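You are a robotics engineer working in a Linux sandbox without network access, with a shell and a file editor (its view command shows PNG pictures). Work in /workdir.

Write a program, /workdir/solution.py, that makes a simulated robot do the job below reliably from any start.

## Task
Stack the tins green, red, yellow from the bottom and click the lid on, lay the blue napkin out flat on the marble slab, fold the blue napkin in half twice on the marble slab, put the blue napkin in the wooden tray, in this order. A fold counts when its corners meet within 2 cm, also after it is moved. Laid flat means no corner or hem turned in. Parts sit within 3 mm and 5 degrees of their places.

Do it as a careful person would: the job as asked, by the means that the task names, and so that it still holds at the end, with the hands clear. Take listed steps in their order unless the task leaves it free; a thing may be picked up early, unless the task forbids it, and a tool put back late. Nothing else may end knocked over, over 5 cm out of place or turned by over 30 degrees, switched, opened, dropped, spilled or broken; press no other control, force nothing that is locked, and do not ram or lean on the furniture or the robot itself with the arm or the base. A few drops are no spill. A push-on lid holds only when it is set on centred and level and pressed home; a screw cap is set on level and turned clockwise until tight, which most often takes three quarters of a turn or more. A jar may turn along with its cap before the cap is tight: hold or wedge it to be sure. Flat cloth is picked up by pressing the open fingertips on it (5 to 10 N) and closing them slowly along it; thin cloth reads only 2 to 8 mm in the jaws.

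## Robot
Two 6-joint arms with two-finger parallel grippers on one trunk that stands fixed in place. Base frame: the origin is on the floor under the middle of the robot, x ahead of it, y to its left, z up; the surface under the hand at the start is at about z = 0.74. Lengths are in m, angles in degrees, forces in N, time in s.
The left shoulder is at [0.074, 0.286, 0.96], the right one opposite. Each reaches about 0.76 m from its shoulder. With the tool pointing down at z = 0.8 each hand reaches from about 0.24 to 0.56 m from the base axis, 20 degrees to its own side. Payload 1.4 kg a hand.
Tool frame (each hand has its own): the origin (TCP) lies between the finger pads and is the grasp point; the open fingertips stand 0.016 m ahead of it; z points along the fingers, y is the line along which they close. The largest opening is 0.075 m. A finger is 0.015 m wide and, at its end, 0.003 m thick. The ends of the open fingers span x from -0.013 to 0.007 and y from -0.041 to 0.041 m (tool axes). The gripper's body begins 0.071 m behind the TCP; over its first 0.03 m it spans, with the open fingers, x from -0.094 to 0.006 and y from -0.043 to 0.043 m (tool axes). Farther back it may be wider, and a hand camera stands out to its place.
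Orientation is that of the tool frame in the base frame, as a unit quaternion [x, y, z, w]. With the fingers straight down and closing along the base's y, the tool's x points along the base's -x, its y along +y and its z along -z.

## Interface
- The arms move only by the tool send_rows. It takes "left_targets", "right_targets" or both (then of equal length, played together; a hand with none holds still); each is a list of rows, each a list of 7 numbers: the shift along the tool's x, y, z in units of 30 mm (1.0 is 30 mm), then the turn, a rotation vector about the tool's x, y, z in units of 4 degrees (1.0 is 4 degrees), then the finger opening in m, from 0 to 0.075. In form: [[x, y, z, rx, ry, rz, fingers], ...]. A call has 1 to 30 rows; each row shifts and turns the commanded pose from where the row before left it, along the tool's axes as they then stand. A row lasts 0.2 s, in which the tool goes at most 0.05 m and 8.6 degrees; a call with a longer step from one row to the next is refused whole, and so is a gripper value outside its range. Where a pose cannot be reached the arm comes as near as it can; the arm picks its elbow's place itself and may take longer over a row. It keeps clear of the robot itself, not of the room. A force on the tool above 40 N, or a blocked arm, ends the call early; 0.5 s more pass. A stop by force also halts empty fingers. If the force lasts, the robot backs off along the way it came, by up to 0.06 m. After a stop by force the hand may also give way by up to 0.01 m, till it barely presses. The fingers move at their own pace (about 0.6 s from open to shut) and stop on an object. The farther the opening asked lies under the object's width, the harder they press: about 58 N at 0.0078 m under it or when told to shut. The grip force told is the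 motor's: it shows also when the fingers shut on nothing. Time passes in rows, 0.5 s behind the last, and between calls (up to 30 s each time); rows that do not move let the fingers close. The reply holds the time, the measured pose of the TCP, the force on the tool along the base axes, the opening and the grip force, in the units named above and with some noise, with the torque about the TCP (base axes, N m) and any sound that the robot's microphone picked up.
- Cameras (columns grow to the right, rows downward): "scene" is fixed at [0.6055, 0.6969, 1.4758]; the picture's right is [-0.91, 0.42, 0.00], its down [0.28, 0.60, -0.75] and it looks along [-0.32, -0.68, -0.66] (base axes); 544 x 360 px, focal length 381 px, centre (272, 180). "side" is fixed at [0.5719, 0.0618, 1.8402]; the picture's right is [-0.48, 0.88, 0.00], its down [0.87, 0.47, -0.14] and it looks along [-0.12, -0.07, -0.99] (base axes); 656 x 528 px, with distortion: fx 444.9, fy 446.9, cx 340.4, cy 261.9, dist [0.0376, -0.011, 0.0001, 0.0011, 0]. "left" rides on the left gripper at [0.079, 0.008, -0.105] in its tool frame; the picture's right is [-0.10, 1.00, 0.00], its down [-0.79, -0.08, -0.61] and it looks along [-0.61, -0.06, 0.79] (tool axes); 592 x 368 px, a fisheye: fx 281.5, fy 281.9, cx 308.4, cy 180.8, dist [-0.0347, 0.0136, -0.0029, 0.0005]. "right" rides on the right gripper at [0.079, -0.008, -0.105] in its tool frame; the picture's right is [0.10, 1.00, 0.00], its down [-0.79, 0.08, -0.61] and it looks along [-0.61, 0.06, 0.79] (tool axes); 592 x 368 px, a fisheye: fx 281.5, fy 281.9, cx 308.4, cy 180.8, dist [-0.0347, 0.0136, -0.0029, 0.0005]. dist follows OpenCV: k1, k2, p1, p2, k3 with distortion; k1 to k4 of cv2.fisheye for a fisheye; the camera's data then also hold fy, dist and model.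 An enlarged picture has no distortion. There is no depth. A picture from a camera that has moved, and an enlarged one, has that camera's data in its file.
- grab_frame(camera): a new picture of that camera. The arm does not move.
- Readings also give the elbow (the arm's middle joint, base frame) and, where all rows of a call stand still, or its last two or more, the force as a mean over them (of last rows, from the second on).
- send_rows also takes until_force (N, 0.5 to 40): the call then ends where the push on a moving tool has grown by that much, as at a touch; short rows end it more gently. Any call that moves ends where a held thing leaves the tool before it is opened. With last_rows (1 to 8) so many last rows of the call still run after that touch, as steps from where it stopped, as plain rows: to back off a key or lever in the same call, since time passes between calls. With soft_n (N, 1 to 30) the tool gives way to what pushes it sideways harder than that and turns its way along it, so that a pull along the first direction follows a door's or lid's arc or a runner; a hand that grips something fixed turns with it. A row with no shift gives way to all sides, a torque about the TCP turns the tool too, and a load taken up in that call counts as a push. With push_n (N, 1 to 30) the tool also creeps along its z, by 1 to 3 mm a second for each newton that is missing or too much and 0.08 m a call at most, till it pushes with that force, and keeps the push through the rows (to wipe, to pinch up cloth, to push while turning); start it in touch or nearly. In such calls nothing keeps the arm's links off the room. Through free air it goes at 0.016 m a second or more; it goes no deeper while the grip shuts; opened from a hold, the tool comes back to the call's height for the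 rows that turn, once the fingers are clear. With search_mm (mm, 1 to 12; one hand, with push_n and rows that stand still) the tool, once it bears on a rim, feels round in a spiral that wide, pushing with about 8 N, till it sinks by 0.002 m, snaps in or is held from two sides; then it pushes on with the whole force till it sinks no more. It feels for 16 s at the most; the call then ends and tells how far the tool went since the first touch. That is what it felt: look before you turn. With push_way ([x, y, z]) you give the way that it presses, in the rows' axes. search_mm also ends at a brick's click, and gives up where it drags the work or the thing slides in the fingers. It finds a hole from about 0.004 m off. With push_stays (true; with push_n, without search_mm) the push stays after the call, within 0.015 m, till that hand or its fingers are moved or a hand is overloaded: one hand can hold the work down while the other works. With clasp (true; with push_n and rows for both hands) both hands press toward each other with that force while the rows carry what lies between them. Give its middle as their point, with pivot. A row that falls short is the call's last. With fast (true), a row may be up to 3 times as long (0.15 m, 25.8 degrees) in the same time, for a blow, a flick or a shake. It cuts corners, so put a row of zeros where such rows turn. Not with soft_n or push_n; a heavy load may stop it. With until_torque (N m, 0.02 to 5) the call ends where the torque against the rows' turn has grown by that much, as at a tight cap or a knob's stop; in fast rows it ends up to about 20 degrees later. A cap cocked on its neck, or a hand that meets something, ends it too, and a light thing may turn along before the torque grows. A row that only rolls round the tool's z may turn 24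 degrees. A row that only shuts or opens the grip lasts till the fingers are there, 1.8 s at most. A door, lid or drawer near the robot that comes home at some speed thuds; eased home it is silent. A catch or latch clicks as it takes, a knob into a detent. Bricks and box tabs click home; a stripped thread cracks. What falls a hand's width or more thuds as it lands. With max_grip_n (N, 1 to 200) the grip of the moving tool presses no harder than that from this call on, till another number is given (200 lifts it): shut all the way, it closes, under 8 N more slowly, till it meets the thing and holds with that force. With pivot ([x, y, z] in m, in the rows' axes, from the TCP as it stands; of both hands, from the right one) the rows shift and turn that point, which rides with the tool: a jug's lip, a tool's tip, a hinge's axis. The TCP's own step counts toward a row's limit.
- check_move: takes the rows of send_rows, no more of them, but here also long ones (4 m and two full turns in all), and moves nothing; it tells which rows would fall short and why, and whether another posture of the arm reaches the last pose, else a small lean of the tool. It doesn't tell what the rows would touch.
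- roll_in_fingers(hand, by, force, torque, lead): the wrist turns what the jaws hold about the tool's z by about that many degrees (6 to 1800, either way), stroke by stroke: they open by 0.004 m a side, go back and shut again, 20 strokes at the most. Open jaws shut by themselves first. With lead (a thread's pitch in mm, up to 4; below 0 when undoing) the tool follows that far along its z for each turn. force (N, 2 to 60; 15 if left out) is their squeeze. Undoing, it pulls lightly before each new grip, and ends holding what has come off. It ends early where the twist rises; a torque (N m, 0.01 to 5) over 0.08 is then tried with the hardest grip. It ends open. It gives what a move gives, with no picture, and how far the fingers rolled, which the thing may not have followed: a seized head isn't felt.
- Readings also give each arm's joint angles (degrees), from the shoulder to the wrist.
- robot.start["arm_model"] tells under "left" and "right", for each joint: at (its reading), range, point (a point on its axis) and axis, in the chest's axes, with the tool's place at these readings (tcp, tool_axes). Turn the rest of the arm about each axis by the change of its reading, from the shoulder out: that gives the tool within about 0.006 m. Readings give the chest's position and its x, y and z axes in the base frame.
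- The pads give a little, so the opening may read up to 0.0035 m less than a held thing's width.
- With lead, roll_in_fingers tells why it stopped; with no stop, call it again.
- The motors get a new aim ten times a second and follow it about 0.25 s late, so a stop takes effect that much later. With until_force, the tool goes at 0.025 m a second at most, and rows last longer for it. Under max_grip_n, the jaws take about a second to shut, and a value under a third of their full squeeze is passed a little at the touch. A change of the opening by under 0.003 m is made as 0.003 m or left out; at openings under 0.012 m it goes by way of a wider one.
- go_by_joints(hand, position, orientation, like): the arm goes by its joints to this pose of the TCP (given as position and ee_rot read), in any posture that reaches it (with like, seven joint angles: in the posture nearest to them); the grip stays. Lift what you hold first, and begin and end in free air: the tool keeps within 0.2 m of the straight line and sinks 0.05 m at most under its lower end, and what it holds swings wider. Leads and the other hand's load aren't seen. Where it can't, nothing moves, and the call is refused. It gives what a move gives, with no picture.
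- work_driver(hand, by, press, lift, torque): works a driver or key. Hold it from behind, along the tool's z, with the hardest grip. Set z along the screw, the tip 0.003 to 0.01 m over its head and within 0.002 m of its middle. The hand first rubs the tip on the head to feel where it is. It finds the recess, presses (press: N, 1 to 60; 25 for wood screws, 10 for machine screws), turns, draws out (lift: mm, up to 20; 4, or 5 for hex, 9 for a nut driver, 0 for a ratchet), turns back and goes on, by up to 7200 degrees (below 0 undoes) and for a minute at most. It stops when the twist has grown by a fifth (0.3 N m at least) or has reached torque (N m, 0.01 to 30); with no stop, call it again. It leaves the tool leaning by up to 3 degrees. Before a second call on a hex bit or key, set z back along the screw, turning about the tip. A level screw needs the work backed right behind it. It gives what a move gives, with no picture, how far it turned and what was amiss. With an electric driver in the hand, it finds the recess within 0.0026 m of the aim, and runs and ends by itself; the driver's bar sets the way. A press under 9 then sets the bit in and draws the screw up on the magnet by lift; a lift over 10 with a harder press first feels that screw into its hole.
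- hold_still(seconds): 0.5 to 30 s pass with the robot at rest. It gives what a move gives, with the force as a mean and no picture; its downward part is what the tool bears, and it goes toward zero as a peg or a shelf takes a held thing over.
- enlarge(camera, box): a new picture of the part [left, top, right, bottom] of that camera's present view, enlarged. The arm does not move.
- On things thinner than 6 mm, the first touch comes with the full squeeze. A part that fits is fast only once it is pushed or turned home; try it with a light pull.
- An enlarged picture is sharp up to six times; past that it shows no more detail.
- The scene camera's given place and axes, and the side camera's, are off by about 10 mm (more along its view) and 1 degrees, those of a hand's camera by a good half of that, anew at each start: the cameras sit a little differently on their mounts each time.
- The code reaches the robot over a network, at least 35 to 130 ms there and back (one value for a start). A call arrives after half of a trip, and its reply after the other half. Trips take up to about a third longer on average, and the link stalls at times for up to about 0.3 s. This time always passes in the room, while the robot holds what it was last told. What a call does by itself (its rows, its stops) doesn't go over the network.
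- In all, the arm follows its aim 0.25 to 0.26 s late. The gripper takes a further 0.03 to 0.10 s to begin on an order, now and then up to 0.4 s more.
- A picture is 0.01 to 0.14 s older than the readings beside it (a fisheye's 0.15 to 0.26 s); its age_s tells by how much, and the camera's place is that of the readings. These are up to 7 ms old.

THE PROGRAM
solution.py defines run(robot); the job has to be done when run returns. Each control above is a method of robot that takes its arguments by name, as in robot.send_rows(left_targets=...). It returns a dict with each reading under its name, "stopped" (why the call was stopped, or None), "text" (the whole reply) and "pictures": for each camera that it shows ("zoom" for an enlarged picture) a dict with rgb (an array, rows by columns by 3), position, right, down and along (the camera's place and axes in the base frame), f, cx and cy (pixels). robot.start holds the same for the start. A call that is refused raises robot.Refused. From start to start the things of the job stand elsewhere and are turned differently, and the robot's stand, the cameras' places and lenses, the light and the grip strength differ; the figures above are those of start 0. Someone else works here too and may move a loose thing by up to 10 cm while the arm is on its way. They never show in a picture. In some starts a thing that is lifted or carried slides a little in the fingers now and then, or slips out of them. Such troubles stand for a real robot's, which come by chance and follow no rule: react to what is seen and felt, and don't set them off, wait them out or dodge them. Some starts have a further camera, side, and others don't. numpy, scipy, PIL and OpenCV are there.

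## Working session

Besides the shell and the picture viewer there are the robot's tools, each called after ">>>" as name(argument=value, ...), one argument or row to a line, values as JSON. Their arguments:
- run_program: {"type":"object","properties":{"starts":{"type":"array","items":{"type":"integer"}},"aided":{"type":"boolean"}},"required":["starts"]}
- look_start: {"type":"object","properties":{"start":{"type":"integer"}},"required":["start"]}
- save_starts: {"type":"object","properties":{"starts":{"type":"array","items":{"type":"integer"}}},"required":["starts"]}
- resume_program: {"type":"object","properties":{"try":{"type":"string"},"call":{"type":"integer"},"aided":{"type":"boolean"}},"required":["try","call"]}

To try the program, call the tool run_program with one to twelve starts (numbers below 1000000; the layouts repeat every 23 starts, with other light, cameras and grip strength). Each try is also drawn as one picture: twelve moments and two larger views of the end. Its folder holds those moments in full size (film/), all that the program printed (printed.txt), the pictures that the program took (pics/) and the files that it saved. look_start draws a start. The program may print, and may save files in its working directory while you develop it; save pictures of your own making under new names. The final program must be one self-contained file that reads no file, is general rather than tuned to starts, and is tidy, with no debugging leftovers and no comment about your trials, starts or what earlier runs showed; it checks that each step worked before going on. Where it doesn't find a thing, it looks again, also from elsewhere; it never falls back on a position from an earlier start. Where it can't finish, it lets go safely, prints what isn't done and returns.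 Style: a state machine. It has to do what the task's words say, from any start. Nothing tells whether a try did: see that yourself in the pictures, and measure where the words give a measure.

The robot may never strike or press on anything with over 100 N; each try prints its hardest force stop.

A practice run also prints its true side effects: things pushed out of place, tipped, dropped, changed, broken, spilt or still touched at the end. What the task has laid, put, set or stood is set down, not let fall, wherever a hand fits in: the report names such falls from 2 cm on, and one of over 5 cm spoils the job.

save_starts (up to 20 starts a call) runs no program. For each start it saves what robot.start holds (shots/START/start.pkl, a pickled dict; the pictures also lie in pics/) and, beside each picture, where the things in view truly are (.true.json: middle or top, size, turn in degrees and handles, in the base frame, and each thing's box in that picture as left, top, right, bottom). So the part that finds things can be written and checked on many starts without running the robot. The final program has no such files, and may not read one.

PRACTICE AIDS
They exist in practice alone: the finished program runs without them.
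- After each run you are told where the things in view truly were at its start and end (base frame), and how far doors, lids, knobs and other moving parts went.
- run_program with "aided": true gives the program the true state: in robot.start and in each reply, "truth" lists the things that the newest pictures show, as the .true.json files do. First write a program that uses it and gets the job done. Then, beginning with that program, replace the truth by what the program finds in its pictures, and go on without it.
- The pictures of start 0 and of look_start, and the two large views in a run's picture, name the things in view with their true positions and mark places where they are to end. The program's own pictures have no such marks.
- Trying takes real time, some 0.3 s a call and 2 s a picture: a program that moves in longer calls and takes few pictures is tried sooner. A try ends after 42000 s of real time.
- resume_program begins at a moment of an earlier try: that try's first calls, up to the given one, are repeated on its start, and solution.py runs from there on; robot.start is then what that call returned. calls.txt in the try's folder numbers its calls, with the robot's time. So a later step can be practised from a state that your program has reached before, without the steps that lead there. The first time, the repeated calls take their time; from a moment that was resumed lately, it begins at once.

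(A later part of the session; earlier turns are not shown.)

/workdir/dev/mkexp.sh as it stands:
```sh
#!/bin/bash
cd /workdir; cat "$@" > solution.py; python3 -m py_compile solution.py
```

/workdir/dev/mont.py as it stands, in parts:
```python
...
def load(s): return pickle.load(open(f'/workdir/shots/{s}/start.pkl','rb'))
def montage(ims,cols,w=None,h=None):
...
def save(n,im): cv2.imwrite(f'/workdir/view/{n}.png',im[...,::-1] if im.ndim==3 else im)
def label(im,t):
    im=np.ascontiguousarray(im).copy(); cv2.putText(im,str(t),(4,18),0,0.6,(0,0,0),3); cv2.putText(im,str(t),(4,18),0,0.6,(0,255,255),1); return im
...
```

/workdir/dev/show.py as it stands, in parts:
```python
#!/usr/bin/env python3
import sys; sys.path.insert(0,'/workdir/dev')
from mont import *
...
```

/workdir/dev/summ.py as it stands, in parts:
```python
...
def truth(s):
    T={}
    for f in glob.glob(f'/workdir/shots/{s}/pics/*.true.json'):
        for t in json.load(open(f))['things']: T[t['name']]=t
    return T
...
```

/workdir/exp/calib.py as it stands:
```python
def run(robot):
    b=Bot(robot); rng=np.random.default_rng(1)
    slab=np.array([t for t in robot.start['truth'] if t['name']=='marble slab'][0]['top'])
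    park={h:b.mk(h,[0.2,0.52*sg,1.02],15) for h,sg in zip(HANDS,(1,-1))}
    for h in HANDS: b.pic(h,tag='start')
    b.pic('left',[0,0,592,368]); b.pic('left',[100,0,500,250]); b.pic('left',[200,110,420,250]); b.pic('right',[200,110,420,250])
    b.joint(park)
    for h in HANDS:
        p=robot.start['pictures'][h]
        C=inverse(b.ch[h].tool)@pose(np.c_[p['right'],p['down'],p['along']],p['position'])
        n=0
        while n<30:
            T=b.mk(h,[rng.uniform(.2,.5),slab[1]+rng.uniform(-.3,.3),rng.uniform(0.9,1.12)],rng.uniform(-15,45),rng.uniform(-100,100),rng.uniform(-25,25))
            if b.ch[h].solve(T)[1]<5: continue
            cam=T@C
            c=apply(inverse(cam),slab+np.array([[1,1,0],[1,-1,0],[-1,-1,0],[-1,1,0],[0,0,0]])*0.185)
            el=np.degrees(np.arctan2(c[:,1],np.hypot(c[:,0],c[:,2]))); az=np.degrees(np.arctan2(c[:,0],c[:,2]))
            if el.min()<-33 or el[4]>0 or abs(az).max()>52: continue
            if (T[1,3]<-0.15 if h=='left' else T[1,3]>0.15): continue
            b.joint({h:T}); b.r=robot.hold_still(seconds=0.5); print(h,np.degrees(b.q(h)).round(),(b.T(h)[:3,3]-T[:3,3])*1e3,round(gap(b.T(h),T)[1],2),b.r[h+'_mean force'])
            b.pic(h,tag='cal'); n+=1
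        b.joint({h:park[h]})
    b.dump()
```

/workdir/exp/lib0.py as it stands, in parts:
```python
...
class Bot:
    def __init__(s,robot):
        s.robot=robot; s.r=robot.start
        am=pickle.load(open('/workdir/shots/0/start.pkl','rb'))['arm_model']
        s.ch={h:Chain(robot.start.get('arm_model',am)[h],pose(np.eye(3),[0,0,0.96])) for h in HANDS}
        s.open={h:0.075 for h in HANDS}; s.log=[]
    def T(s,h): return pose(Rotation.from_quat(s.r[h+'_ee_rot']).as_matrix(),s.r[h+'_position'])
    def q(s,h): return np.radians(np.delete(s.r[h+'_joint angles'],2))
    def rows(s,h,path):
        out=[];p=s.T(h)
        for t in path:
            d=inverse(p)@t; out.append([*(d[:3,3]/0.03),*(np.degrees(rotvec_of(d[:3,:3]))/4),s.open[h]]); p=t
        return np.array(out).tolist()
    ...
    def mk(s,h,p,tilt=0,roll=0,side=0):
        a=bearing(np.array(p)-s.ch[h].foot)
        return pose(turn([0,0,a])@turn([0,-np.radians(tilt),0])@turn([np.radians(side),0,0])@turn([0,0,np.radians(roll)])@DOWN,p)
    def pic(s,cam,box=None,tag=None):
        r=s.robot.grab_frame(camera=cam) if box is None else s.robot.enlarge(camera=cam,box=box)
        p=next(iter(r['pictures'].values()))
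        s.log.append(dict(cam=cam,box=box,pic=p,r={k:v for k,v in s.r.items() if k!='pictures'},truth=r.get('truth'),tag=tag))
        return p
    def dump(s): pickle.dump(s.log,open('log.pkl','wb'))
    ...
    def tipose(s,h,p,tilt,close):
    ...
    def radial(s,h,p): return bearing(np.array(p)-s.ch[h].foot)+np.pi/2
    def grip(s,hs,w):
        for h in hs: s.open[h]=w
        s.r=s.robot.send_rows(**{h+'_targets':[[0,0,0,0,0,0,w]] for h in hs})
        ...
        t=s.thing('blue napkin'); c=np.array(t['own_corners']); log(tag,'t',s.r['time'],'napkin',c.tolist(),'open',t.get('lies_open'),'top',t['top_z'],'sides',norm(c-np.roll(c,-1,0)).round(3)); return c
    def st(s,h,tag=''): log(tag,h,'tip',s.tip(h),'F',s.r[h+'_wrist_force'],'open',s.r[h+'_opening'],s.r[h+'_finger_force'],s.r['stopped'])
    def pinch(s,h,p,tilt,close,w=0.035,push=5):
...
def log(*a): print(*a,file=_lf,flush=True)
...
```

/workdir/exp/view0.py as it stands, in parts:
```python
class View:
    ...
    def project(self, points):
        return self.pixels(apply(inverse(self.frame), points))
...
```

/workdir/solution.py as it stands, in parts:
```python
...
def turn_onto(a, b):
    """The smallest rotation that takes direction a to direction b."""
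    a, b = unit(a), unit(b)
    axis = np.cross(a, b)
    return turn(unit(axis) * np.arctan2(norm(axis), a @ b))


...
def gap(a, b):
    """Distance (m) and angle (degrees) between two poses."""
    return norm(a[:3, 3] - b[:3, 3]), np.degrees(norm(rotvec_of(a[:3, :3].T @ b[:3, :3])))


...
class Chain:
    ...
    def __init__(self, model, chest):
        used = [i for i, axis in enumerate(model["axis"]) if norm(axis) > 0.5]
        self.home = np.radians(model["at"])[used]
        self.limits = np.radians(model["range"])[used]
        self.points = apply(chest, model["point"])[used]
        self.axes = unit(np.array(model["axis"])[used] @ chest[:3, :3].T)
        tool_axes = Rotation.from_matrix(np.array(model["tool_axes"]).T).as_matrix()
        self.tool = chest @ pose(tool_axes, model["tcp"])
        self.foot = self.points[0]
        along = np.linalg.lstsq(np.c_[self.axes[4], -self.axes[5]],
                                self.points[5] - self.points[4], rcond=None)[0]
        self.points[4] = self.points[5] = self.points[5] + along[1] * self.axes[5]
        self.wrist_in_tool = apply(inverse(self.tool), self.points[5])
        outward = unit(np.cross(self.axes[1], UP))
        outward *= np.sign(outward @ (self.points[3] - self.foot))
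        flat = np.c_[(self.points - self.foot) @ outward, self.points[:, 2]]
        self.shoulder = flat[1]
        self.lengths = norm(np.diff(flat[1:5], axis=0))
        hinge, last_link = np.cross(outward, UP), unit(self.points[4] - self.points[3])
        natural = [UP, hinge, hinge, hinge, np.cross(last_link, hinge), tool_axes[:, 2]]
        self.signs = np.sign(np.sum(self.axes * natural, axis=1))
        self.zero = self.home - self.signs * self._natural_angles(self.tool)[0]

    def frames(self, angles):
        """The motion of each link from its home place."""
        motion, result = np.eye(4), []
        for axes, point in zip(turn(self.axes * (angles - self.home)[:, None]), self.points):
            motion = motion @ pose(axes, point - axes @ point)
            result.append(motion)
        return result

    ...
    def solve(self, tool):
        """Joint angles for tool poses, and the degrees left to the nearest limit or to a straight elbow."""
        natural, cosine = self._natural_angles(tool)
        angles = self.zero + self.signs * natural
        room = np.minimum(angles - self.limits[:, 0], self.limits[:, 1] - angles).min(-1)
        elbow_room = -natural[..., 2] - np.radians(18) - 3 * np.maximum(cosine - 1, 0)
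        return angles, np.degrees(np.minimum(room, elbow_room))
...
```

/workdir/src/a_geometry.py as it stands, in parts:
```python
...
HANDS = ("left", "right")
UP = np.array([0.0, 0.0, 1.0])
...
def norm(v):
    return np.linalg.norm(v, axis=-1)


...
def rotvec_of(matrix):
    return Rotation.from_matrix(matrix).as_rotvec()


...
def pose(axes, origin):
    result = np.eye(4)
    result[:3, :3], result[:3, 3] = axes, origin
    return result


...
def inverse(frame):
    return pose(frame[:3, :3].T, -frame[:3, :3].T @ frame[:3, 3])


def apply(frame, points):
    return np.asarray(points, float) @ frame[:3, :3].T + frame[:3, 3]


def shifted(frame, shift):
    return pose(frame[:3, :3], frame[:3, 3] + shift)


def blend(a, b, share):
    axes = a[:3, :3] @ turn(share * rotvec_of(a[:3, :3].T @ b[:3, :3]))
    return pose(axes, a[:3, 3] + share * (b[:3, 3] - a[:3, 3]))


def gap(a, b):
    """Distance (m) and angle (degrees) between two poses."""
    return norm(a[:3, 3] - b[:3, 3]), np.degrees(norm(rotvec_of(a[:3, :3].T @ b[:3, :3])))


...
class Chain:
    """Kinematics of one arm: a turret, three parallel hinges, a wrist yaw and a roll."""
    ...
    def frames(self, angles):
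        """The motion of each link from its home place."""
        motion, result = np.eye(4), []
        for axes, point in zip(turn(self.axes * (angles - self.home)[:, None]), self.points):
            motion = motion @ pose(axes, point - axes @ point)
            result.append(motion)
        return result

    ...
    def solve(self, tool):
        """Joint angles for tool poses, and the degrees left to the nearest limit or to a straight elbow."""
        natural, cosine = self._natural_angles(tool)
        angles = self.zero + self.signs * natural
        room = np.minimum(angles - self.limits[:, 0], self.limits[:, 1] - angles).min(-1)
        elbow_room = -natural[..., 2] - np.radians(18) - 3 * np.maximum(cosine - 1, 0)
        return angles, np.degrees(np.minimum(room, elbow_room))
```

View /workdir/view/a.png

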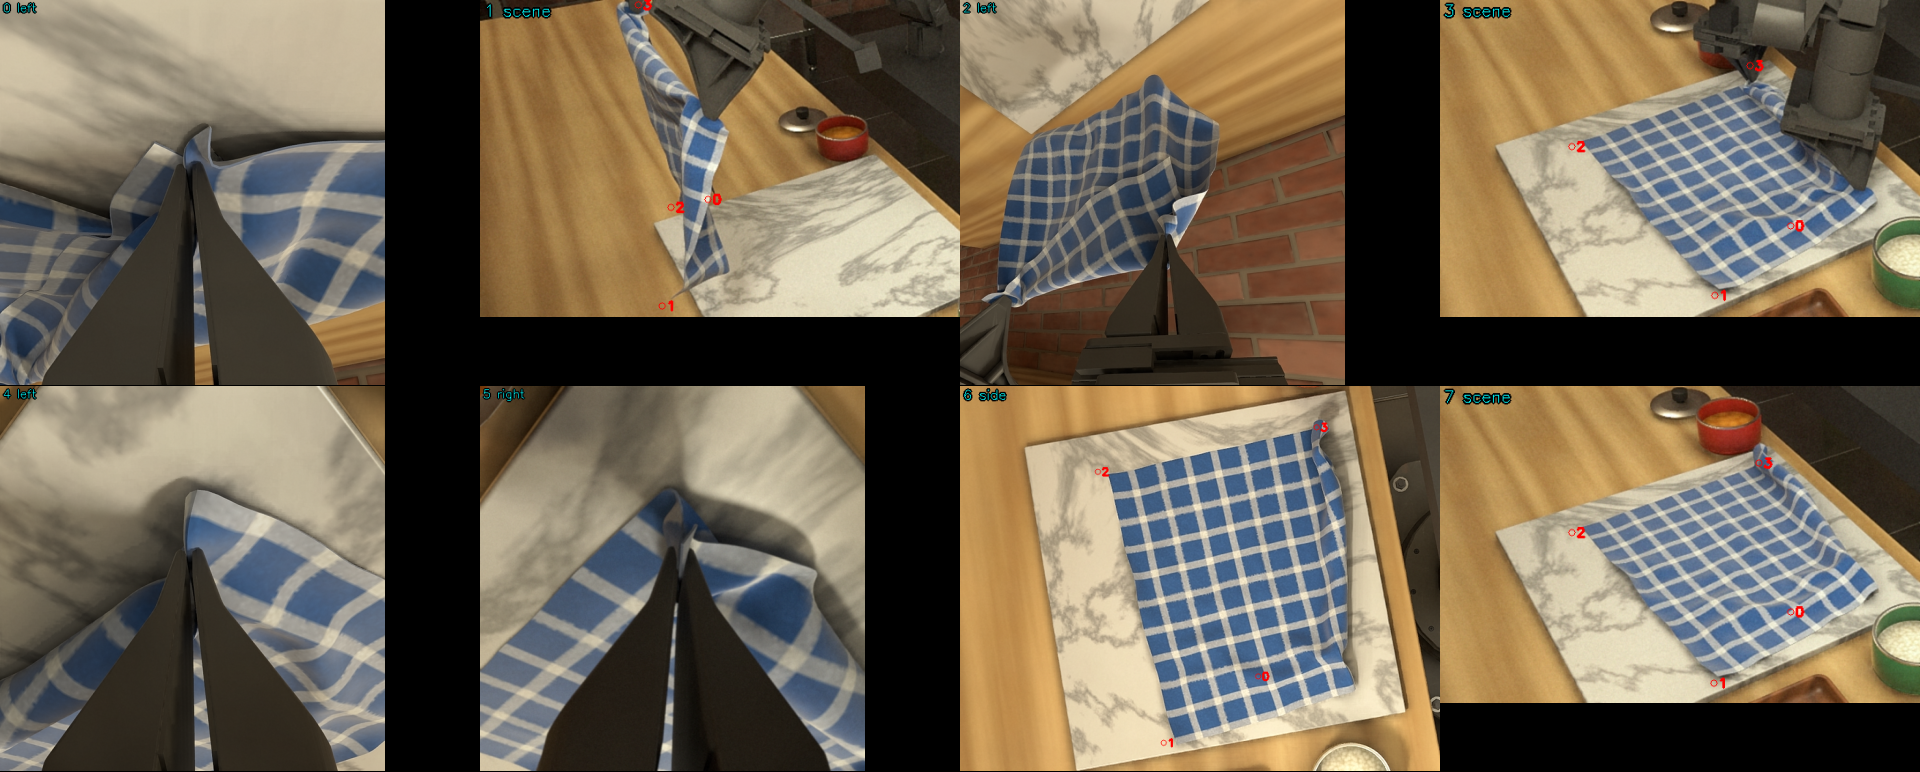

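```bash
cd /workdir; cat > exp/ident.py <<'E'
def run(robot):
    b=Bot(robot); rng=np.random.default_rng(2); D=[]
    slab=np.array([t for t in robot.start['truth'] if t['name']=='marble slab'][0]['top'])
    cmd={h:b.T(h) for h in HANDS}
    def mv(h,T,tag='',step=0.03,**kw):
        n=int(np.ceil(max(gap(cmd[h],T)[0]/step,gap(cmd[h],T)[1]/7,1))); rows=[]; a=cmd[h]
        for i in range(n):
            t=blend(a,T,(i+1)/n); d=inverse(cmd[h])@t; rows.append([*(d[:3,3]/0.03),*(np.degrees(rotvec_of(d[:3,:3]))/4),b.open[h]]); cmd[h]=t
        b.r=robot.send_rows(**{h+'_targets':np.array(rows).tolist()},**kw); r0=b.r
        b.r=robot.hold_still(seconds=0.5)
        D.append(dict(h=h,cmd=T,r=b.r,r0=r0,tag=tag))
    for h,sg in zip(HANDS,(1,-1)): mv(h,b.mk(h,[0.28,0.36*sg,1.0],10))
    for h,sg in zip(HANDS,(1,-1)):
        mv(h,b.mk(h,slab+[-0.08,0.08*sg,0.08],10))
        for w in (0.075,0.03,0.0,0.075):
            t=b.r['time']; b.grip([h],w); log(h,w,b.r[h+'_opening'],b.r[h+'_finger_force'],round(b.r['time']-t,1)); b.pic(h,[200,110,420,250],w)
        b.open[h]=0.03
        for tilt,d in ((0,-0.1),(20,-0.03),(42,0.07)):
            p=slab+[d,-0.5*d*sg,0]
            T=b.tipose(h,p,tilt,b.radial(h,p))
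            mv(h,shifted(T,0.05*UP),'free')
            for k in range(8): mv(h,shifted(T,0.05*UP+rng.normal(size=3)*0.004),'small')
            for z in (0.02,0.012,0.006,0.0,-0.005,-0.01,-0.015,-0.02,0.02): mv(h,shifted(T,z*UP),f'press{tilt}',0.01)
            mv(h,shifted(T,0.05*UP),'free')
        T=b.tipose(h,slab,15,b.radial(h,slab)); mv(h,shifted(T,0.015*UP),'free')
        mv(h,cmd[h],'push_n',push_n=8)
        b.r=robot.send_rows(**{h+'_targets':[[0,0,0,0,0,0,0.03]]*15},push_n=8); D.append(dict(h=h,cmd=cmd[h],r=b.r,r0=b.r,tag='push_n'))
        mv(h,shifted(T,0.05*UP),'afterpush')
        mv(h,shifted(T,-0.03*UP),'until',0.01,until_force=8)
        mv(h,shifted(T,0.05*UP),'afteruntil')
        cmd[h]=b.T(h)
        mv(h,b.mk(h,[0.28,0.36*sg,1.0],10),'end')
    pickle.dump(D,open('D.pkl','wb')); b.dump()
E
dev/mkexp.sh src/a_geometry.py exp/lib0.py exp/view0.py exp/ident.py
```

```text
(no output)
```

>>> run_program(
  starts=[1,2,6],
  aided=true,
)

```text
start 1: the program ran to its end; ended at 294 s after 278 calls; force stops 0; side effects: none; picture: runs/009_start1/film.png
truly, at the start (base frame, m): green tiffin tin middle [0.3, 0.24, 0.763], turned -172.0 degrees; red tiffin tin middle [0.258, -0.249, 0.763], turned -91.0 degrees; yellow tiffin tin middle [0.304, 0.374, 0.763], turned -49.0 degrees; tiffin lid middle [0.275, -0.375, 0.754], turned -51.0 degrees; blue napkin middle [0.548, -0.281, 0.763], its own corners [[0.548, -0.266, 0.741], [0.613, -0.341, 0.743], [0.574, -0.261, 0.79], [0.461, -0.209, 0.741]], 17% lying open; marble slab top [0.41, -0.01, 0.75], turned -90.0 degrees; lunch tray top [0.501, 0.319, 0.745], turned -91.0 degrees; wooden tray middle [0.501, 0.319, 0.751], turned -91.0 degrees
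truly, at the end (base frame, m): green tiffin tin middle [0.3, 0.24, 0.763], turned -172.0 degrees; red tiffin tin middle [0.258, -0.249, 0.763], turned -91.0 degrees; yellow tiffin tin middle [0.304, 0.374, 0.763], turned -49.0 degrees; tiffin lid middle [0.275, -0.375, 0.754], turned -51.0 degrees; blue napkin middle [0.548, -0.281, 0.763], its own corners [[0.548, -0.266, 0.741], [0.613, -0.341, 0.743], [0.574, -0.261, 0.79], [0.461, -0.209, 0.741]], 17% lying open; marble slab top [0.41, -0.01, 0.75], turned -90.0 degrees; lunch tray top [0.501, 0.319, 0.745], turned -91.0 degrees; wooden tray middle [0.501, 0.319, 0.751], turned -91.0 degrees

start 2: the program ran to its end; ended at 287 s after 278 calls; force stops 0; side effects: none; picture: runs/009_start2/film.png
truly, at the start (base frame, m): green tiffin tin middle [0.255, 0.22, 0.763], turned -70.0 degrees; red tiffin tin middle [0.269, -0.24, 0.763], turned -93.0 degrees; yellow tiffin tin middle [0.295, 0.35, 0.763], turned 24.0 degrees; tiffin lid middle [0.378, -0.393, 0.754], turned 108.0 degrees; blue napkin middle [0.535, -0.304, 0.763], its own corners [[0.539, -0.291, 0.741], [0.62, -0.354, 0.741], [0.563, -0.262, 0.741], [0.437, -0.247, 0.742]], 16% lying open; marble slab top [0.41, -0.01, 0.75], turned -90.0 degrees; lunch tray top [0.484, 0.3, 0.745], turned -90.0 degrees; wooden tray middle [0.484, 0.3, 0.751], turned -90.0 degrees
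truly, at the end (base frame, m): green tiffin tin middle [0.255, 0.22, 0.763], turned -70.0 degrees; red tiffin tin middle [0.269, -0.24, 0.763], turned -93.0 degrees; yellow tiffin tin middle [0.295, 0.35, 0.763], turned 24.0 degrees; tiffin lid middle [0.378, -0.393, 0.754], turned 108.0 degrees; blue napkin middle [0.535, -0.304, 0.763], its own corners [[0.539, -0.291, 0.741], [0.62, -0.354, 0.741], [0.563, -0.262, 0.741], [0.437, -0.247, 0.742]], 16% lying open; marble slab top [0.41, -0.01, 0.75], turned -90.0 degrees; lunch tray top [0.484, 0.3, 0.745], turned -90.0 degrees; wooden tray middle [0.484, 0.3, 0.751], turned -90.0 degrees

start 6: the program ran to its end; ended at 279 s after 278 calls; force stops 0; side effects: none; picture: runs/009_start6/film.png
truly, at the start (base frame, m): green tiffin tin middle [0.306, 0.26, 0.763], turned 5.0 degrees; red tiffin tin middle [0.285, -0.259, 0.763], turned -81.0 degrees; yellow tiffin tin middle [0.278, 0.395, 0.763], turned 101.0 degrees; tiffin lid middle [0.262, -0.387, 0.754], turned 50.0 degrees; blue napkin middle [0.471, -0.344, 0.765], its own corners [[0.482, -0.309, 0.741], [0.552, -0.374, 0.743], [0.506, -0.305, 0.762], [0.385, -0.307, 0.741]], 16% lying open; marble slab top [0.41, -0.01, 0.75], turned -90.0 degrees; lunch tray top [0.496, 0.316, 0.745], turned -91.0 degrees; wooden tray middle [0.496, 0.316, 0.751], turned -91.0 degrees
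truly, at the end (base frame, m): green tiffin tin middle [0.306, 0.26, 0.763], turned 5.0 degrees; red tiffin tin middle [0.285, -0.259, 0.763], turned -81.0 degrees; yellow tiffin tin middle [0.278, 0.395, 0.763], turned 101.0 degrees; tiffin lid middle [0.262, -0.387, 0.754], turned 50.0 degrees; blue napkin middle [0.471, -0.344, 0.765], its own corners [[0.482, -0.309, 0.741], [0.552, -0.374, 0.743], [0.506, -0.305, 0.762], [0.385, -0.307, 0.741]], 16% lying open; marble slab top [0.41, -0.01, 0.75], turned -90.0 degrees; lunch tray top [0.496, 0.316, 0.745], turned -91.0 degrees; wooden tray middle [0.496, 0.316, 0.751], turned -91.0 degrees
```

```bash
cd /workdir; cat > dev/id2.py <<'E'
import sys; sys.path.insert(0,'/workdir/dev')
from mont import *
for f in ('src/a_geometry.py','exp/lib0.py','exp/view0.py'): exec(open('/workdir/'+f).read())
np.set_printoptions(precision=2,suppress=True,linewidth=200)
for s in (1,2,6):
  D=pickle.load(open(f'runs/009_start{s}/D.pkl','rb')); d=load(s); print(open(f'runs/009_start{s}/log.txt').read().replace('\n',' | '))
  for h in HANDS:
    c=Chain(d['arm_model'][h],pose(np.eye(3),[0,0,0.96])); A=[];B=[];tags=[];S=[]
    for e in D:
        if e['h']!=h: continue
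        r=e['r']; T=pose(Rotation.from_quat(r[h+'_ee_rot']).as_matrix(),r[h+'_position']); q=c.solve(T)[0]; F=c.frames(q)
        f=np.array(r.get(h+'_mean force',r[h+'_wrist_force'])); m=np.array(r[h+'_wrist_torque'])
        tau=np.array([(F[j][:3,:3]@c.axes[j])@(m+np.cross(T[:3,3]-apply(F[j],c.points[j]),f)) for j in range(6)])
        dq=q-c.solve(e['cmd'])[0]
        if e['tag'][:4] in('','free','smal','pres'): A.append(dq);B.append(tau);tags.append(e['tag']); S.append(norm(np.array(e['r0'][h+'_position'])-T[:3,3]))
        if s==1 and h=='left' and e['tag'] not in('small','','free','press20'): print(e['tag'],(T[:3,3]-e['cmd'][:3,3])*1e3,round(T[2,3],4),f,np.degrees(dq),tau)
    A=np.array(A);B=np.array(B); fr=np.array([not t.startswith('pr') for t in tags])
    fit=np.array([np.polyfit(A[:,j],B[:,j],1) for j in range(6)])
    print(s,h,'K',fit[:,0],'bias',fit[:,1],'res',(B-A*fit[:,0]-fit[:,1]).std(0),'band',np.degrees(A[fr].min(0)),np.degrees(A[fr].max(0)),'settle',np.percentile(S,[50,90])*1e3)
E
python3 dev/id2.py
```

```text
left 0.075 0.0749 0.1 0.9 | left 0.03 0.0305 0.1 1.3 | left 0.0 0.0 36.7 1.1 | left 0.075 0.0749 0.1 1.3 | right 0.075 0.0749 0.0 0.8 | right 0.03 0.03 0.0 1.1 | right 0.0 0.0 41.4 1.1 | right 0.075 0.0749 0.1 1.3 | 
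press0 [ 0.4 -1.7  2.8] 0.7888 [-0.27 -0.07  0.65] [ 0.09 -0.18 -0.46  0.49 -0.06  0.17] [ 0.08 -0.11  0.02  0.15 -0.04  0.02]
press0 [ 1.2 -2.7  2.6] 0.7806 [ 0.04 -0.03  0.75] [ 0.11  0.07 -0.86  0.64 -0.06  0.18] [-0.   -0.23 -0.11  0.06  0.02 -0.  ]
press0 [ 0.9 -2.   2.3] 0.7743 [-0.12 -0.27  0.52] [ 0.07 -0.04 -0.59  0.48 -0.06  0.14] [ 0.08 -0.16 -0.09  0.03 -0.04  0.03]
press0 [ 1.3 -2.2  2.4] 0.7684 [-0.42  0.33  1.27] [ 0.01 -0.02 -0.66  0.49 -0.17  0.08] [ 0.03 -0.3   0.03  0.22 -0.05  0.  ]
press0 [ 1.2 -2.5  6.8] 0.7678 [-0.22  0.11  3.72] [ 0.05 -0.57 -0.88  1.25 -0.17  0.12] [ 0.02 -1.2  -0.48  0.25 -0.07  0.01]
press0 [ 1.3 -2.4 11.6] 0.7676 [-1.4   1.11  5.53] [ 0.03 -1.2  -1.04  2.04 -0.17  0.1 ] [ 0.08 -1.54 -0.2   0.68 -0.09  0.02]
press0 [ 1.5 -2.3 16.4] 0.7674 [-1.72  1.1   7.44] [-0.   -1.83 -1.2   2.83 -0.17  0.07] [ 0.14 -2.13 -0.41  0.84 -0.11  0.05]
press0 [ 1.2 -2.6 21.1] 0.7671 [-1.02  0.72 10.59] [ 0.06 -2.47 -1.31  3.59 -0.17  0.13] [ 0.09 -3.39 -1.24  0.76 -0.13  0.01]
press0 [-1.6  0.7 -2.5] 0.7835 [ 0.39 -0.56 -1.16] [ 0.07  0.4   0.05  0.02 -0.07  0.03] [ 0.06  0.27 -0.06 -0.22 -0.03 -0.02]
press42 [0.97 1.2  2.71] 0.7846 [-0.58  0.61  0.79] [-0.21 -0.35 -0.12  0.51 -0.18 -0.17] [ 0.   -0.19  0.12  0.14 -0.02 -0.05]
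press42 [ 0.87 -0.9   2.61] 0.7765 [0.44 0.01 0.66] [-0.01 -0.22 -0.17  0.16 -0.09 -0.05] [-0.13 -0.36 -0.3  -0.12  0.03 -0.03]
press42 [ 0.97 -1.1   3.41] 0.7713 [0.06 0.38 1.08] [ 0.   -0.31 -0.24  0.31 -0.09 -0.04] [-0.15 -0.5  -0.26 -0.08  0.02 -0.02]
press42 [ 1.07 -1.5   6.81] 0.7687 [-2.04  2.16  3.5 ] [ 0.09 -0.77 -0.3   0.76  0.11 -0.03] [-0.19 -1.21 -0.01  0.18  0.04 -0.01]
press42 [ 1.07 -1.5  11.51] 0.7684 [-3.06  2.86  5.18] [ 0.09 -1.45 -0.33  1.48  0.11 -0.03] [-0.15 -1.9  -0.15  0.16  0.09 -0.04]
press42 [ 1.07 -1.1  16.21] 0.7681 [-4.68  3.94  7.36] [ 0.05 -2.19 -0.23  2.11  0.12  0.05] [-0.08 -2.67 -0.15  0.26  0.11 -0.03]
press42 [ 1.37 -0.9  20.91] 0.7678 [-6.39  5.36 10.47] [ 0.01 -2.88 -0.25  2.82  0.1   0.02] [-0.14 -3.76 -0.24  0.4   0.17 -0.02]
press42 [ 1.57 -1.2  25.41] 0.7673 [-7.68  5.81 13.49] [ 0.02 -3.52 -0.33  3.53  0.1   0.03] [ 0.08 -5.07 -0.73  0.27  0.16 -0.01]
press42 [-0.63  1.4  -4.19] 0.7777 [ 0.51 -0.65 -1.17] [-0.03  0.41  0.26 -0.44  0.15  0.04] [ 0.05  0.44  0.07 -0.03  0.03  0.02]
push_n [ 0.6  -0.55 -1.65] 0.7788 [-1.56  1.86 -0.03] [-0.09  0.16  0.13 -0.5  -0.28 -0.11] [-0.15  0.46  0.88  0.6   0.03 -0.03]
push_n [  2.9   -3.05 -12.15] 0.7683 [-5.76  5.85  6.71] [ 0.    2.78 -2.24  0.17 -0.11  0.01] [-0.19 -1.36  1.37  1.96 -0.05 -0.06]
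afterpush [  4.4   -3.75 -41.05] 0.7744 [-0.15  1.03 -1.34] [-0.04  5.97 -0.98 -4.03 -0.09 -0.04] [-0.3   0.71  0.57  0.18  0.11 -0.05]
until [ 6.7  -7.25 33.95] 0.7694 [-0.24  0.1  -0.09] [ 0.04 -2.22 -4.51  6.41 -0.19  0.12] [ 0.    0.01  0.03 -0.02 -0.    0.04]
afteruntil [ 6.1  -5.45 29.35] 0.8448 [ 0.3   0.51 -0.81] [-0.07  0.14 -7.24  7.39 -0.22 -0.09] [-0.27  0.33  0.2  -0.01  0.11 -0.03]
end [-2.2 -0.8  1.6] 1.0016 [ 1.09 -0.55 -0.16] [ 0.15 -0.66  0.18  0.27  0.16  0.11] [ 0.17  0.05 -0.18 -0.24 -0.1   0.04]
1 left K [23.22 65.68 45.42  7.01 -0.47  5.9 ] bias [-0.04 -0.13  0.19  0.09 -0.    0.  ] res [0.09 0.44 0.4  0.35 0.07 0.03] band [-0.23 -0.51 -1.14 -0.72 -0.19 -0.41] [0.59 0.93 0.93 0.74 0.41 0.47] settle [0.22 0.95]
1 right K [23.79 70.96 28.93  7.79 -3.24  6.92] bias [-0.06 -0.84  0.17  0.1  -0.02 -0.01] res [0.12 0.54 0.48 0.37 0.08 0.03] band [-0.43 -0.25 -1.76 -1.06 -0.5  -0.3 ] [0.61 1.55 1.01 0.8  0.25 0.69] settle [0.22 0.68]
left 0.075 0.075 0.0 0.8 | left 0.03 0.0304 0.0 1.2 | left 0.0 0.0 36.8 1.1 | left 0.075 0.075 0.1 1.3 | right 0.075 0.075 0.0 0.8 | right 0.03 0.0295 0.0 1.2 | right 0.0 0.0 39.8 1.1 | right 0.075 0.0747 0.0 1.3 | 
2 left K [52.07 60.81 61.09  2.82  0.03  6.97] bias [-0.01  0.03 -0.08  0.08 -0.01  0.01] res [0.1  0.46 0.37 0.35 0.06 0.03] band [-0.28 -0.77 -0.47 -0.82 -0.45 -0.33] [0.21 0.73 1.14 0.47 0.29 0.64] settle [0.24 0.75]
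2 right K [28.25 70.67 59.39  7.9  -4.6   7.2 ] bias [-0.09 -0.28 -0.31  0.03 -0.04 -0.04] res [0.12 0.48 0.43 0.36 0.07 0.03] band [-0.2  -0.43 -0.14 -0.62 -0.54 -0.05] [0.46 0.99 0.91 0.55 0.29 0.75] settle [0.22 0.91]
left 0.075 0.075 0.0 0.8 | left 0.03 0.0308 0.0 1.0 | left 0.0 0.0 41.5 1.0 | left 0.075 0.075 0.0 1.4 | right 0.075 0.075 0.1 0.8 | right 0.03 0.0308 0.0 1.0 | right 0.0 0.0 40.4 1.0 | right 0.075 0.0748 0.2 1.2 | 
6 left K [36.21 67.76 56.89  5.02  2.26  6.71] bias [-0.02  0.17 -0.12  0.13  0.01 -0.01] res [0.1  0.44 0.37 0.3  0.06 0.03] band [-0.25 -0.78 -0.34 -0.91 -0.17 -0.2 ] [0.39 0.58 1.4  0.45 0.54 0.55] settle [0.21 0.64]
6 right K [27.06 65.24 51.23 11.79 -0.77  3.62] bias [ 0.03 -0.69  0.49  0.07 -0.02 -0.  ] res [0.1  0.45 0.49 0.38 0.06 0.03] band [-0.5   0.03 -0.86 -0.51 -0.22 -0.27] [0.33 1.42 0.19 0.84 0.42 0.51] settle [0.21 1.06]
```

```bash
cd /workdir; cat > dev/v2.py <<'E'
import sys; sys.path.insert(0,'/workdir/dev')
from mont import *
for f in ('src/a_geometry.py','exp/lib0.py','exp/view0.py'): exec(open('/workdir/'+f).read())
L=pickle.load(open('runs/009_start1/log.pkl','rb')); ims=[]
for l in [L[i] for i in (0,1,2,4,5,6)]:
    v=View(l['pic']); h=l['cam']; r=l['r']; T=pose(Rotation.from_quat(r[h+'_ee_rot']).as_matrix(),r[h+'_position']); a=v.rgb.copy(); w=r[h+'_opening']/2
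    for sg in (1,-1):
        for p in ([0,sg*w,0],[0,sg*w,0.016],[0.007,sg*w,0.016],[-0.013,sg*w,0.016]):
            cv2.circle(a,tuple(v.project(apply(T,p)).round().astype(int)),2,(255,0,0),-1)
    ims.append(a[150:])
save('a',montage(ims,3))
E
python3 dev/v2.py
```

```text
(no output)
```

View /workdir/view/a.png

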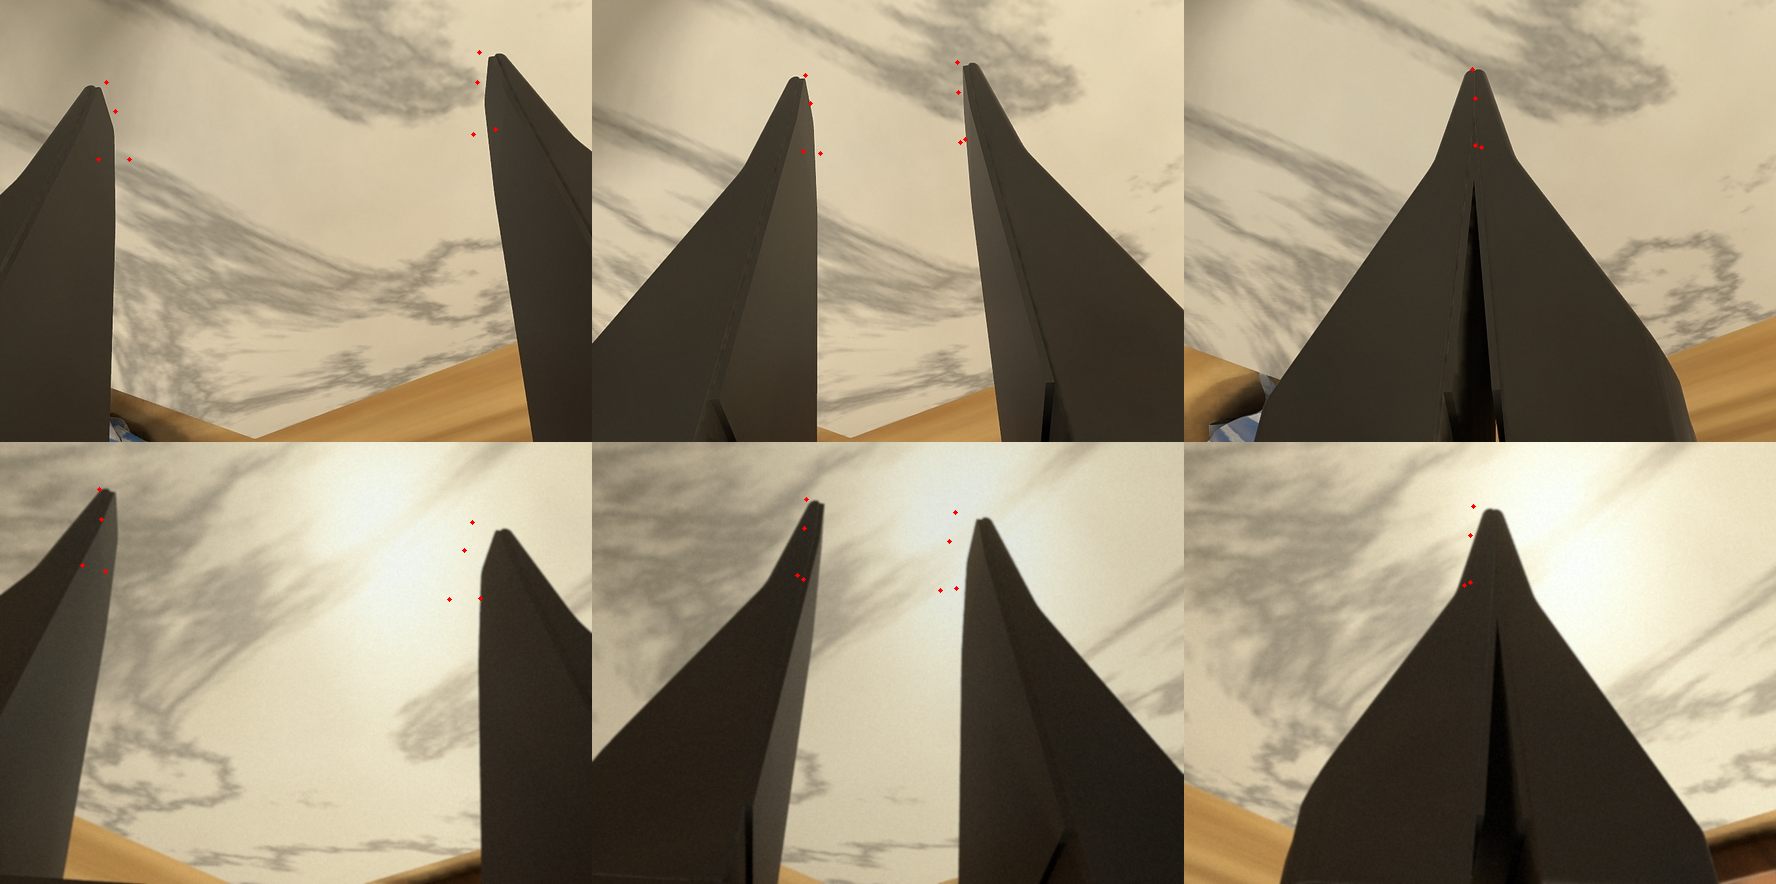

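```bash
cd /workdir; cp src/a_geometry.py exp/geom0.py; sed -i "s#src/a_geometry.py#exp/geom0.py#" dev/*.py
cat > src/a_geometry.py <<'E'
"""Stacks and closes a tiffin, then spreads a napkin, folds it twice and puts it in the tray.

Everything is measured with the hand cameras. The marble slab serves as the target against
which the arms are calibrated, and as the reference in every later picture.
"""
import itertools
from dataclasses import dataclass

import cv2
import numpy as np
from scipy import ndimage
from scipy.optimize import least_squares
from scipy.spatial.transform import Rotation

HANDS = ("left", "right")
UP = np.array([0.0, 0.0, 1.0])
FINGERS_DOWN = np.diag([-1.0, 1.0, -1.0])

TABLE_HEIGHT = 0.74
SLAB_SIDE, SLAB_THICKNESS = 0.37, 0.01

JAW_OPEN = 0.075
TIP_AHEAD = 0.016
JOINT_STIFFNESS = np.array([75.0, 75.0, 75.0, 10.0, 10.0, 10.0])


class Setback(Exception):
    """A step did not work out; the job may look again and retry."""


# ---------------------------------------------------------------- geometry

def norm(v):
    return np.linalg.norm(v, axis=-1)


def unit(v):
    v = np.asarray(v, float)
    return v / np.maximum(norm(v), 1e-12)[..., None]


def turn(rotvec):
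    rotvec = np.array(rotvec, float)
    return Rotation.from_rotvec(rotvec.reshape(-1, 3)).as_matrix().reshape(rotvec.shape + (3,))


def rotvec_of(matrix):
    return Rotation.from_matrix(matrix).as_rotvec()


def turn_onto(a, b):
    """The smallest rotation that takes direction a to direction b."""
    a, b = unit(a), unit(b)
    axis = np.cross(a, b)
    return turn(unit(axis) * np.arctan2(norm(axis), a @ b))


def pose(axes, origin):
    origin = np.asarray(origin, float)
    result = np.zeros(np.broadcast_shapes(np.shape(axes)[:-2], origin.shape[:-1]) + (4, 4))
    result[..., :3, :3], result[..., :3, 3], result[..., 3, 3] = axes, origin, 1
    return result


def small_pose(six):
    return pose(turn(six[3:6]), six[:3])


def inverse(frame):
    back = np.swapaxes(frame[..., :3, :3], -1, -2)
    return pose(back, -(back @ frame[..., :3, 3:])[..., 0])


def apply(frame, points):
    """Points given in a frame, in its parent's axes; a stack of frames gives a stack of point lists."""
    origin = frame[:3, 3] if frame.ndim == 2 else frame[..., None, :3, 3]
    return np.asarray(points, float) @ np.swapaxes(frame[..., :3, :3], -1, -2) + origin


def shifted(frame, shift):
    return pose(frame[..., :3, :3], frame[..., :3, 3] + shift)


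def blend(a, b, shares):
    shares = np.asarray(shares)[..., None]
    axes = a[:3, :3] @ turn(shares * rotvec_of(a[:3, :3].T @ b[:3, :3]))
    return pose(axes, a[:3, 3] + shares * (b[:3, 3] - a[:3, 3]))


def gap(a, b):
    """Distance (m) and angle (degrees) between two poses."""
    step = inverse(a) @ b
    return norm(step[..., :3, 3]), np.degrees(norm(rotvec_of(step[..., :3, :3])))


def at_height(xy, z):
    xy = np.asarray(xy, float)[..., :2]
    return np.concatenate([xy, np.broadcast_to(z, xy.shape[:-1])[..., None]], axis=-1)


def level(v):
    return at_height(v, 0.0)


def heading(angle):
    return np.stack([np.cos(angle), np.sin(angle), np.zeros_like(angle, float)], axis=-1)


def bearing(v):
    return np.arctan2(v[..., 1], v[..., 0])


def wrap(angle, period=2 * np.pi):
    return (angle + period / 2) % period - period / 2


def yawed(angle):
    return turn(np.asarray(angle)[..., None] * UP)


def ring(centre, radius, count=12):
    return centre + radius * heading(np.arange(count) * 2 * np.pi / count)


def combinations(*ranges):
    return [axis.ravel() for axis in np.meshgrid(*ranges, indexing="ij")]


def hand_pose(tip, yaw, tilt, towards=None):
    """Fingers down at tip, the camera facing yaw, then tilted to point towards a bearing (yaw if none)."""
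    axis = np.cross(heading(yaw if towards is None else towards), UP)
    return pose(turn(axis * np.asarray(tilt)[..., None]) @ yawed(yaw) @ FINGERS_DOWN, tip)


@dataclass
class Square:
    """A level square, given by the middle of its top."""
    centre: np.ndarray
    yaw: float
    side: float

    def outward(self, index):
        return heading(self.yaw + np.asarray(index) * np.pi / 2)

    def outline(self, per_side=1):
        sides, shares = combinations(np.arange(4), np.linspace(-1, 1, per_side, endpoint=False))
        return self.centre + self.side / 2 * (self.outward(sides) + shares[:, None] * self.outward(sides + 1))

    def beyond(self, points):
        """How far points lie outside of the square, seen from above."""
        return np.abs((points - self.centre) @ self.outward([0, 1]).T).max(-1) - self.side / 2


# ---------------------------------------------------------------- arm kinematics

class Chain:
    """One arm up to the point between its fingertips: a turret, three parallel hinges, a yaw and a roll."""

    def __init__(self, model, chest):
        used = [i for i, axis in enumerate(model["axis"]) if norm(axis) > 0.5]
        self.home = np.radians(model["at"])[used]
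        self.limits = np.radians(model["range"])[used]
        self.points = apply(chest, model["point"])[used]
        self.axes = unit(np.array(model["axis"])[used] @ chest[:3, :3].T)
        tool_axes = turn(rotvec_of(np.array(model["tool_axes"]).T))
        self.tool = chest @ pose(tool_axes, model["tcp"] + TIP_AHEAD * tool_axes[:, 2])
        self.foot = self.points[0]
        along = np.linalg.lstsq(np.c_[self.axes[4], -self.axes[5]], self.points[5] - self.points[4], rcond=None)[0]
        self.points[4] = self.points[5] = self.points[5] + along[1] * self.axes[5]
        self.wrist_in_tool = apply(inverse(self.tool), self.points[5])
        outward = unit(np.cross(self.axes[1], UP))
        outward *= np.sign(outward @ (self.points[3] - self.foot))
        flat = np.c_[(self.points - self.foot) @ outward, self.points[:, 2]]
        self.shoulder = flat[1]
        self.lengths = norm(np.diff(flat[1:5], axis=0))
        hinge, last_link = np.cross(outward, UP), unit(self.points[4] - self.points[3])
        natural = [UP, hinge, hinge, hinge, np.cross(last_link, hinge), self.tool[:3, 2]]
        self.signs = np.sign(np.sum(self.axes * natural, axis=1))
        self.zero = self.home - self.signs * self._natural_angles(self.tool)[0]

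    def links(self, angles):
        """The motion of each link from its home place."""
        turns = turn(self.axes * (angles - self.home)[..., None])
        steps = pose(turns, self.points - (turns @ self.points[..., None])[..., 0])
        return np.stack(list(itertools.accumulate(np.moveaxis(steps, -3, 0), np.matmul)), axis=-3)

    def forward(self, angles):
        return self.links(angles)[..., 5, :, :] @ self.tool

    def joints(self, angles):
        """A point on each joint's axis, and the axes."""
        links = self.links(angles)
        turns = links[..., :3, :3]
        return (turns @ self.points[..., None])[..., 0] + links[..., :3, 3], (turns @ self.axes[..., None])[..., 0]

    def torques(self, angles, point, force):
        """The joint torques that exert a force at a point of the hand."""
        points, axes = self.joints(angles)
        return np.sum(np.cross(point[..., None, :] - points, force) * axes, -1)

    def _natural_angles(self, tool):
        x_axis, z_axis = tool[..., :3, 0], tool[..., :3, 2]
        wrist = tool[..., :3, :3] @ self.wrist_in_tool + tool[..., :3, 3]
        swing = bearing(wrist - self.foot)
        outward = heading(swing)
        hinge = np.cross(outward, UP)
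        pitch = np.arctan2(z_axis[..., 2], np.sum(z_axis * outward, -1))
        yaw = np.arcsin(np.clip(np.sum(z_axis * hinge, -1), -1, 1))
        yaw_axis = unit(np.cross(z_axis, hinge))
        roll = np.arctan2(np.sum(np.cross(yaw_axis, x_axis) * z_axis, -1), np.sum(yaw_axis * x_axis, -1))
        upper, fore, last = self.lengths
        reach = norm((wrist - self.foot)[..., :2]) - last * np.cos(pitch) - self.shoulder[0]
        rise = wrist[..., 2] - last * np.sin(pitch) - self.shoulder[1]
        cosine = (reach ** 2 + rise ** 2 - upper ** 2 - fore ** 2) / (2 * upper * fore)
        bend = -np.arccos(np.clip(cosine, -1, 1))
        lift = np.arctan2(rise, reach) - np.arctan2(fore * np.sin(bend), upper + fore * np.cos(bend))
        return np.stack([swing, lift, bend, wrap(pitch - lift - bend), yaw, roll], -1), cosine

    def solve(self, tool):
        """Joint angles for tool poses, and the degrees left to the nearest limit or to a straight elbow."""
        natural, cosine = self._natural_angles(tool)
        angles = self.zero + self.signs * natural
        room = np.minimum(angles - self.limits[:, 0], self.limits[:, 1] - angles).min(-1)
        elbow_room = -natural[..., 2] - np.radians(12) - 3 * np.maximum(cosine - 1, 0)
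        return angles, np.degrees(np.minimum(room, elbow_room))
E
cat > src/b_view.py <<'E'


# ---------------------------------------------------------------- pictures

class View:
    """A picture with its lens and the pose from which it was taken."""

    def __init__(self, picture):
        self.rgb = np.asarray(picture["rgb"], np.float32)
        self.size = np.array(self.rgb.shape[1::-1])
        self.focal = np.array([picture["f"], picture.get("fy", picture["f"])])
        self.centre = np.array([picture["cx"], picture["cy"]]) - 0.5
        self.fisheye = [*picture["dist"][::-1], 1] if picture.get("model") == "fisheye" else None
        axes = np.c_[picture["right"], picture["down"], picture["along"]]
        self.frame = pose(turn(rotvec_of(axes)), picture["position"])
        self.free = np.ones(self.rgb.shape[:2], np.uint8)

    @property
    def eye(self):
        return self.frame[:3, 3]

    def pixels(self, local):
        if self.fisheye is None:
            return local[..., :2] / np.maximum(local[..., 2:], 1e-3) * self.focal + self.centre
        angle = np.arctan2(norm(local[..., :2]), local[..., 2])
        bent = angle * np.polyval(self.fisheye, angle ** 2)
        return unit(local[..., :2]) * bent[..., None] * self.focal + self.centre

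    def project(self, points):
        return self.pixels(apply(inverse(self.frame), points))

    def rays(self, pixels):
        """Directions in the camera's axes."""
        plane = (np.asarray(pixels, float) - self.centre) / self.focal
        if self.fisheye is None:
            return unit(at_height(plane, 1.0))
        angles = np.linspace(0, 1.5, 400)
        angle = np.interp(norm(plane), angles * np.polyval(self.fisheye, angles ** 2), angles)
        return at_height(unit(plane) * np.sin(angle)[..., None], np.cos(angle))

    def read(self, pixels, image=None):
        image = self.rgb if image is None else image
        places = np.clip(pixels, -9, 3e4).astype(np.float32).reshape(-1, pixels.shape[-2], 2)
        return cv2.remap(image, places, None, cv2.INTER_LINEAR).reshape(pixels.shape[:-1] + image.shape[2:])

    def sample(self, points, image=None):
        return self.read(self.project(points), image)

    def shows(self, points):
        return self.sample(points, self.free) > 0

    def cover(self, points):
        """Marks what lies behind the convex body with these corners as hidden."""
        local = apply(inverse(self.frame), points)
        local = local[local[:, 2] > 0.01]
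        if len(local) > 2:
            cv2.fillConvexPoly(self.free, cv2.convexHull(self.pixels(local).round().astype(np.int32)), 0)


class Plan:
    """A square grid on a level plane, for looking at pictures from above."""

    def __init__(self, centre, reach, cell):
        self.cell = cell
        self.origin = np.asarray(centre) - [reach, reach, 0]
        count = int(round(2 * reach / cell)) + 1
        self.points = self.place(np.dstack(np.meshgrid(np.arange(count), np.arange(count))))

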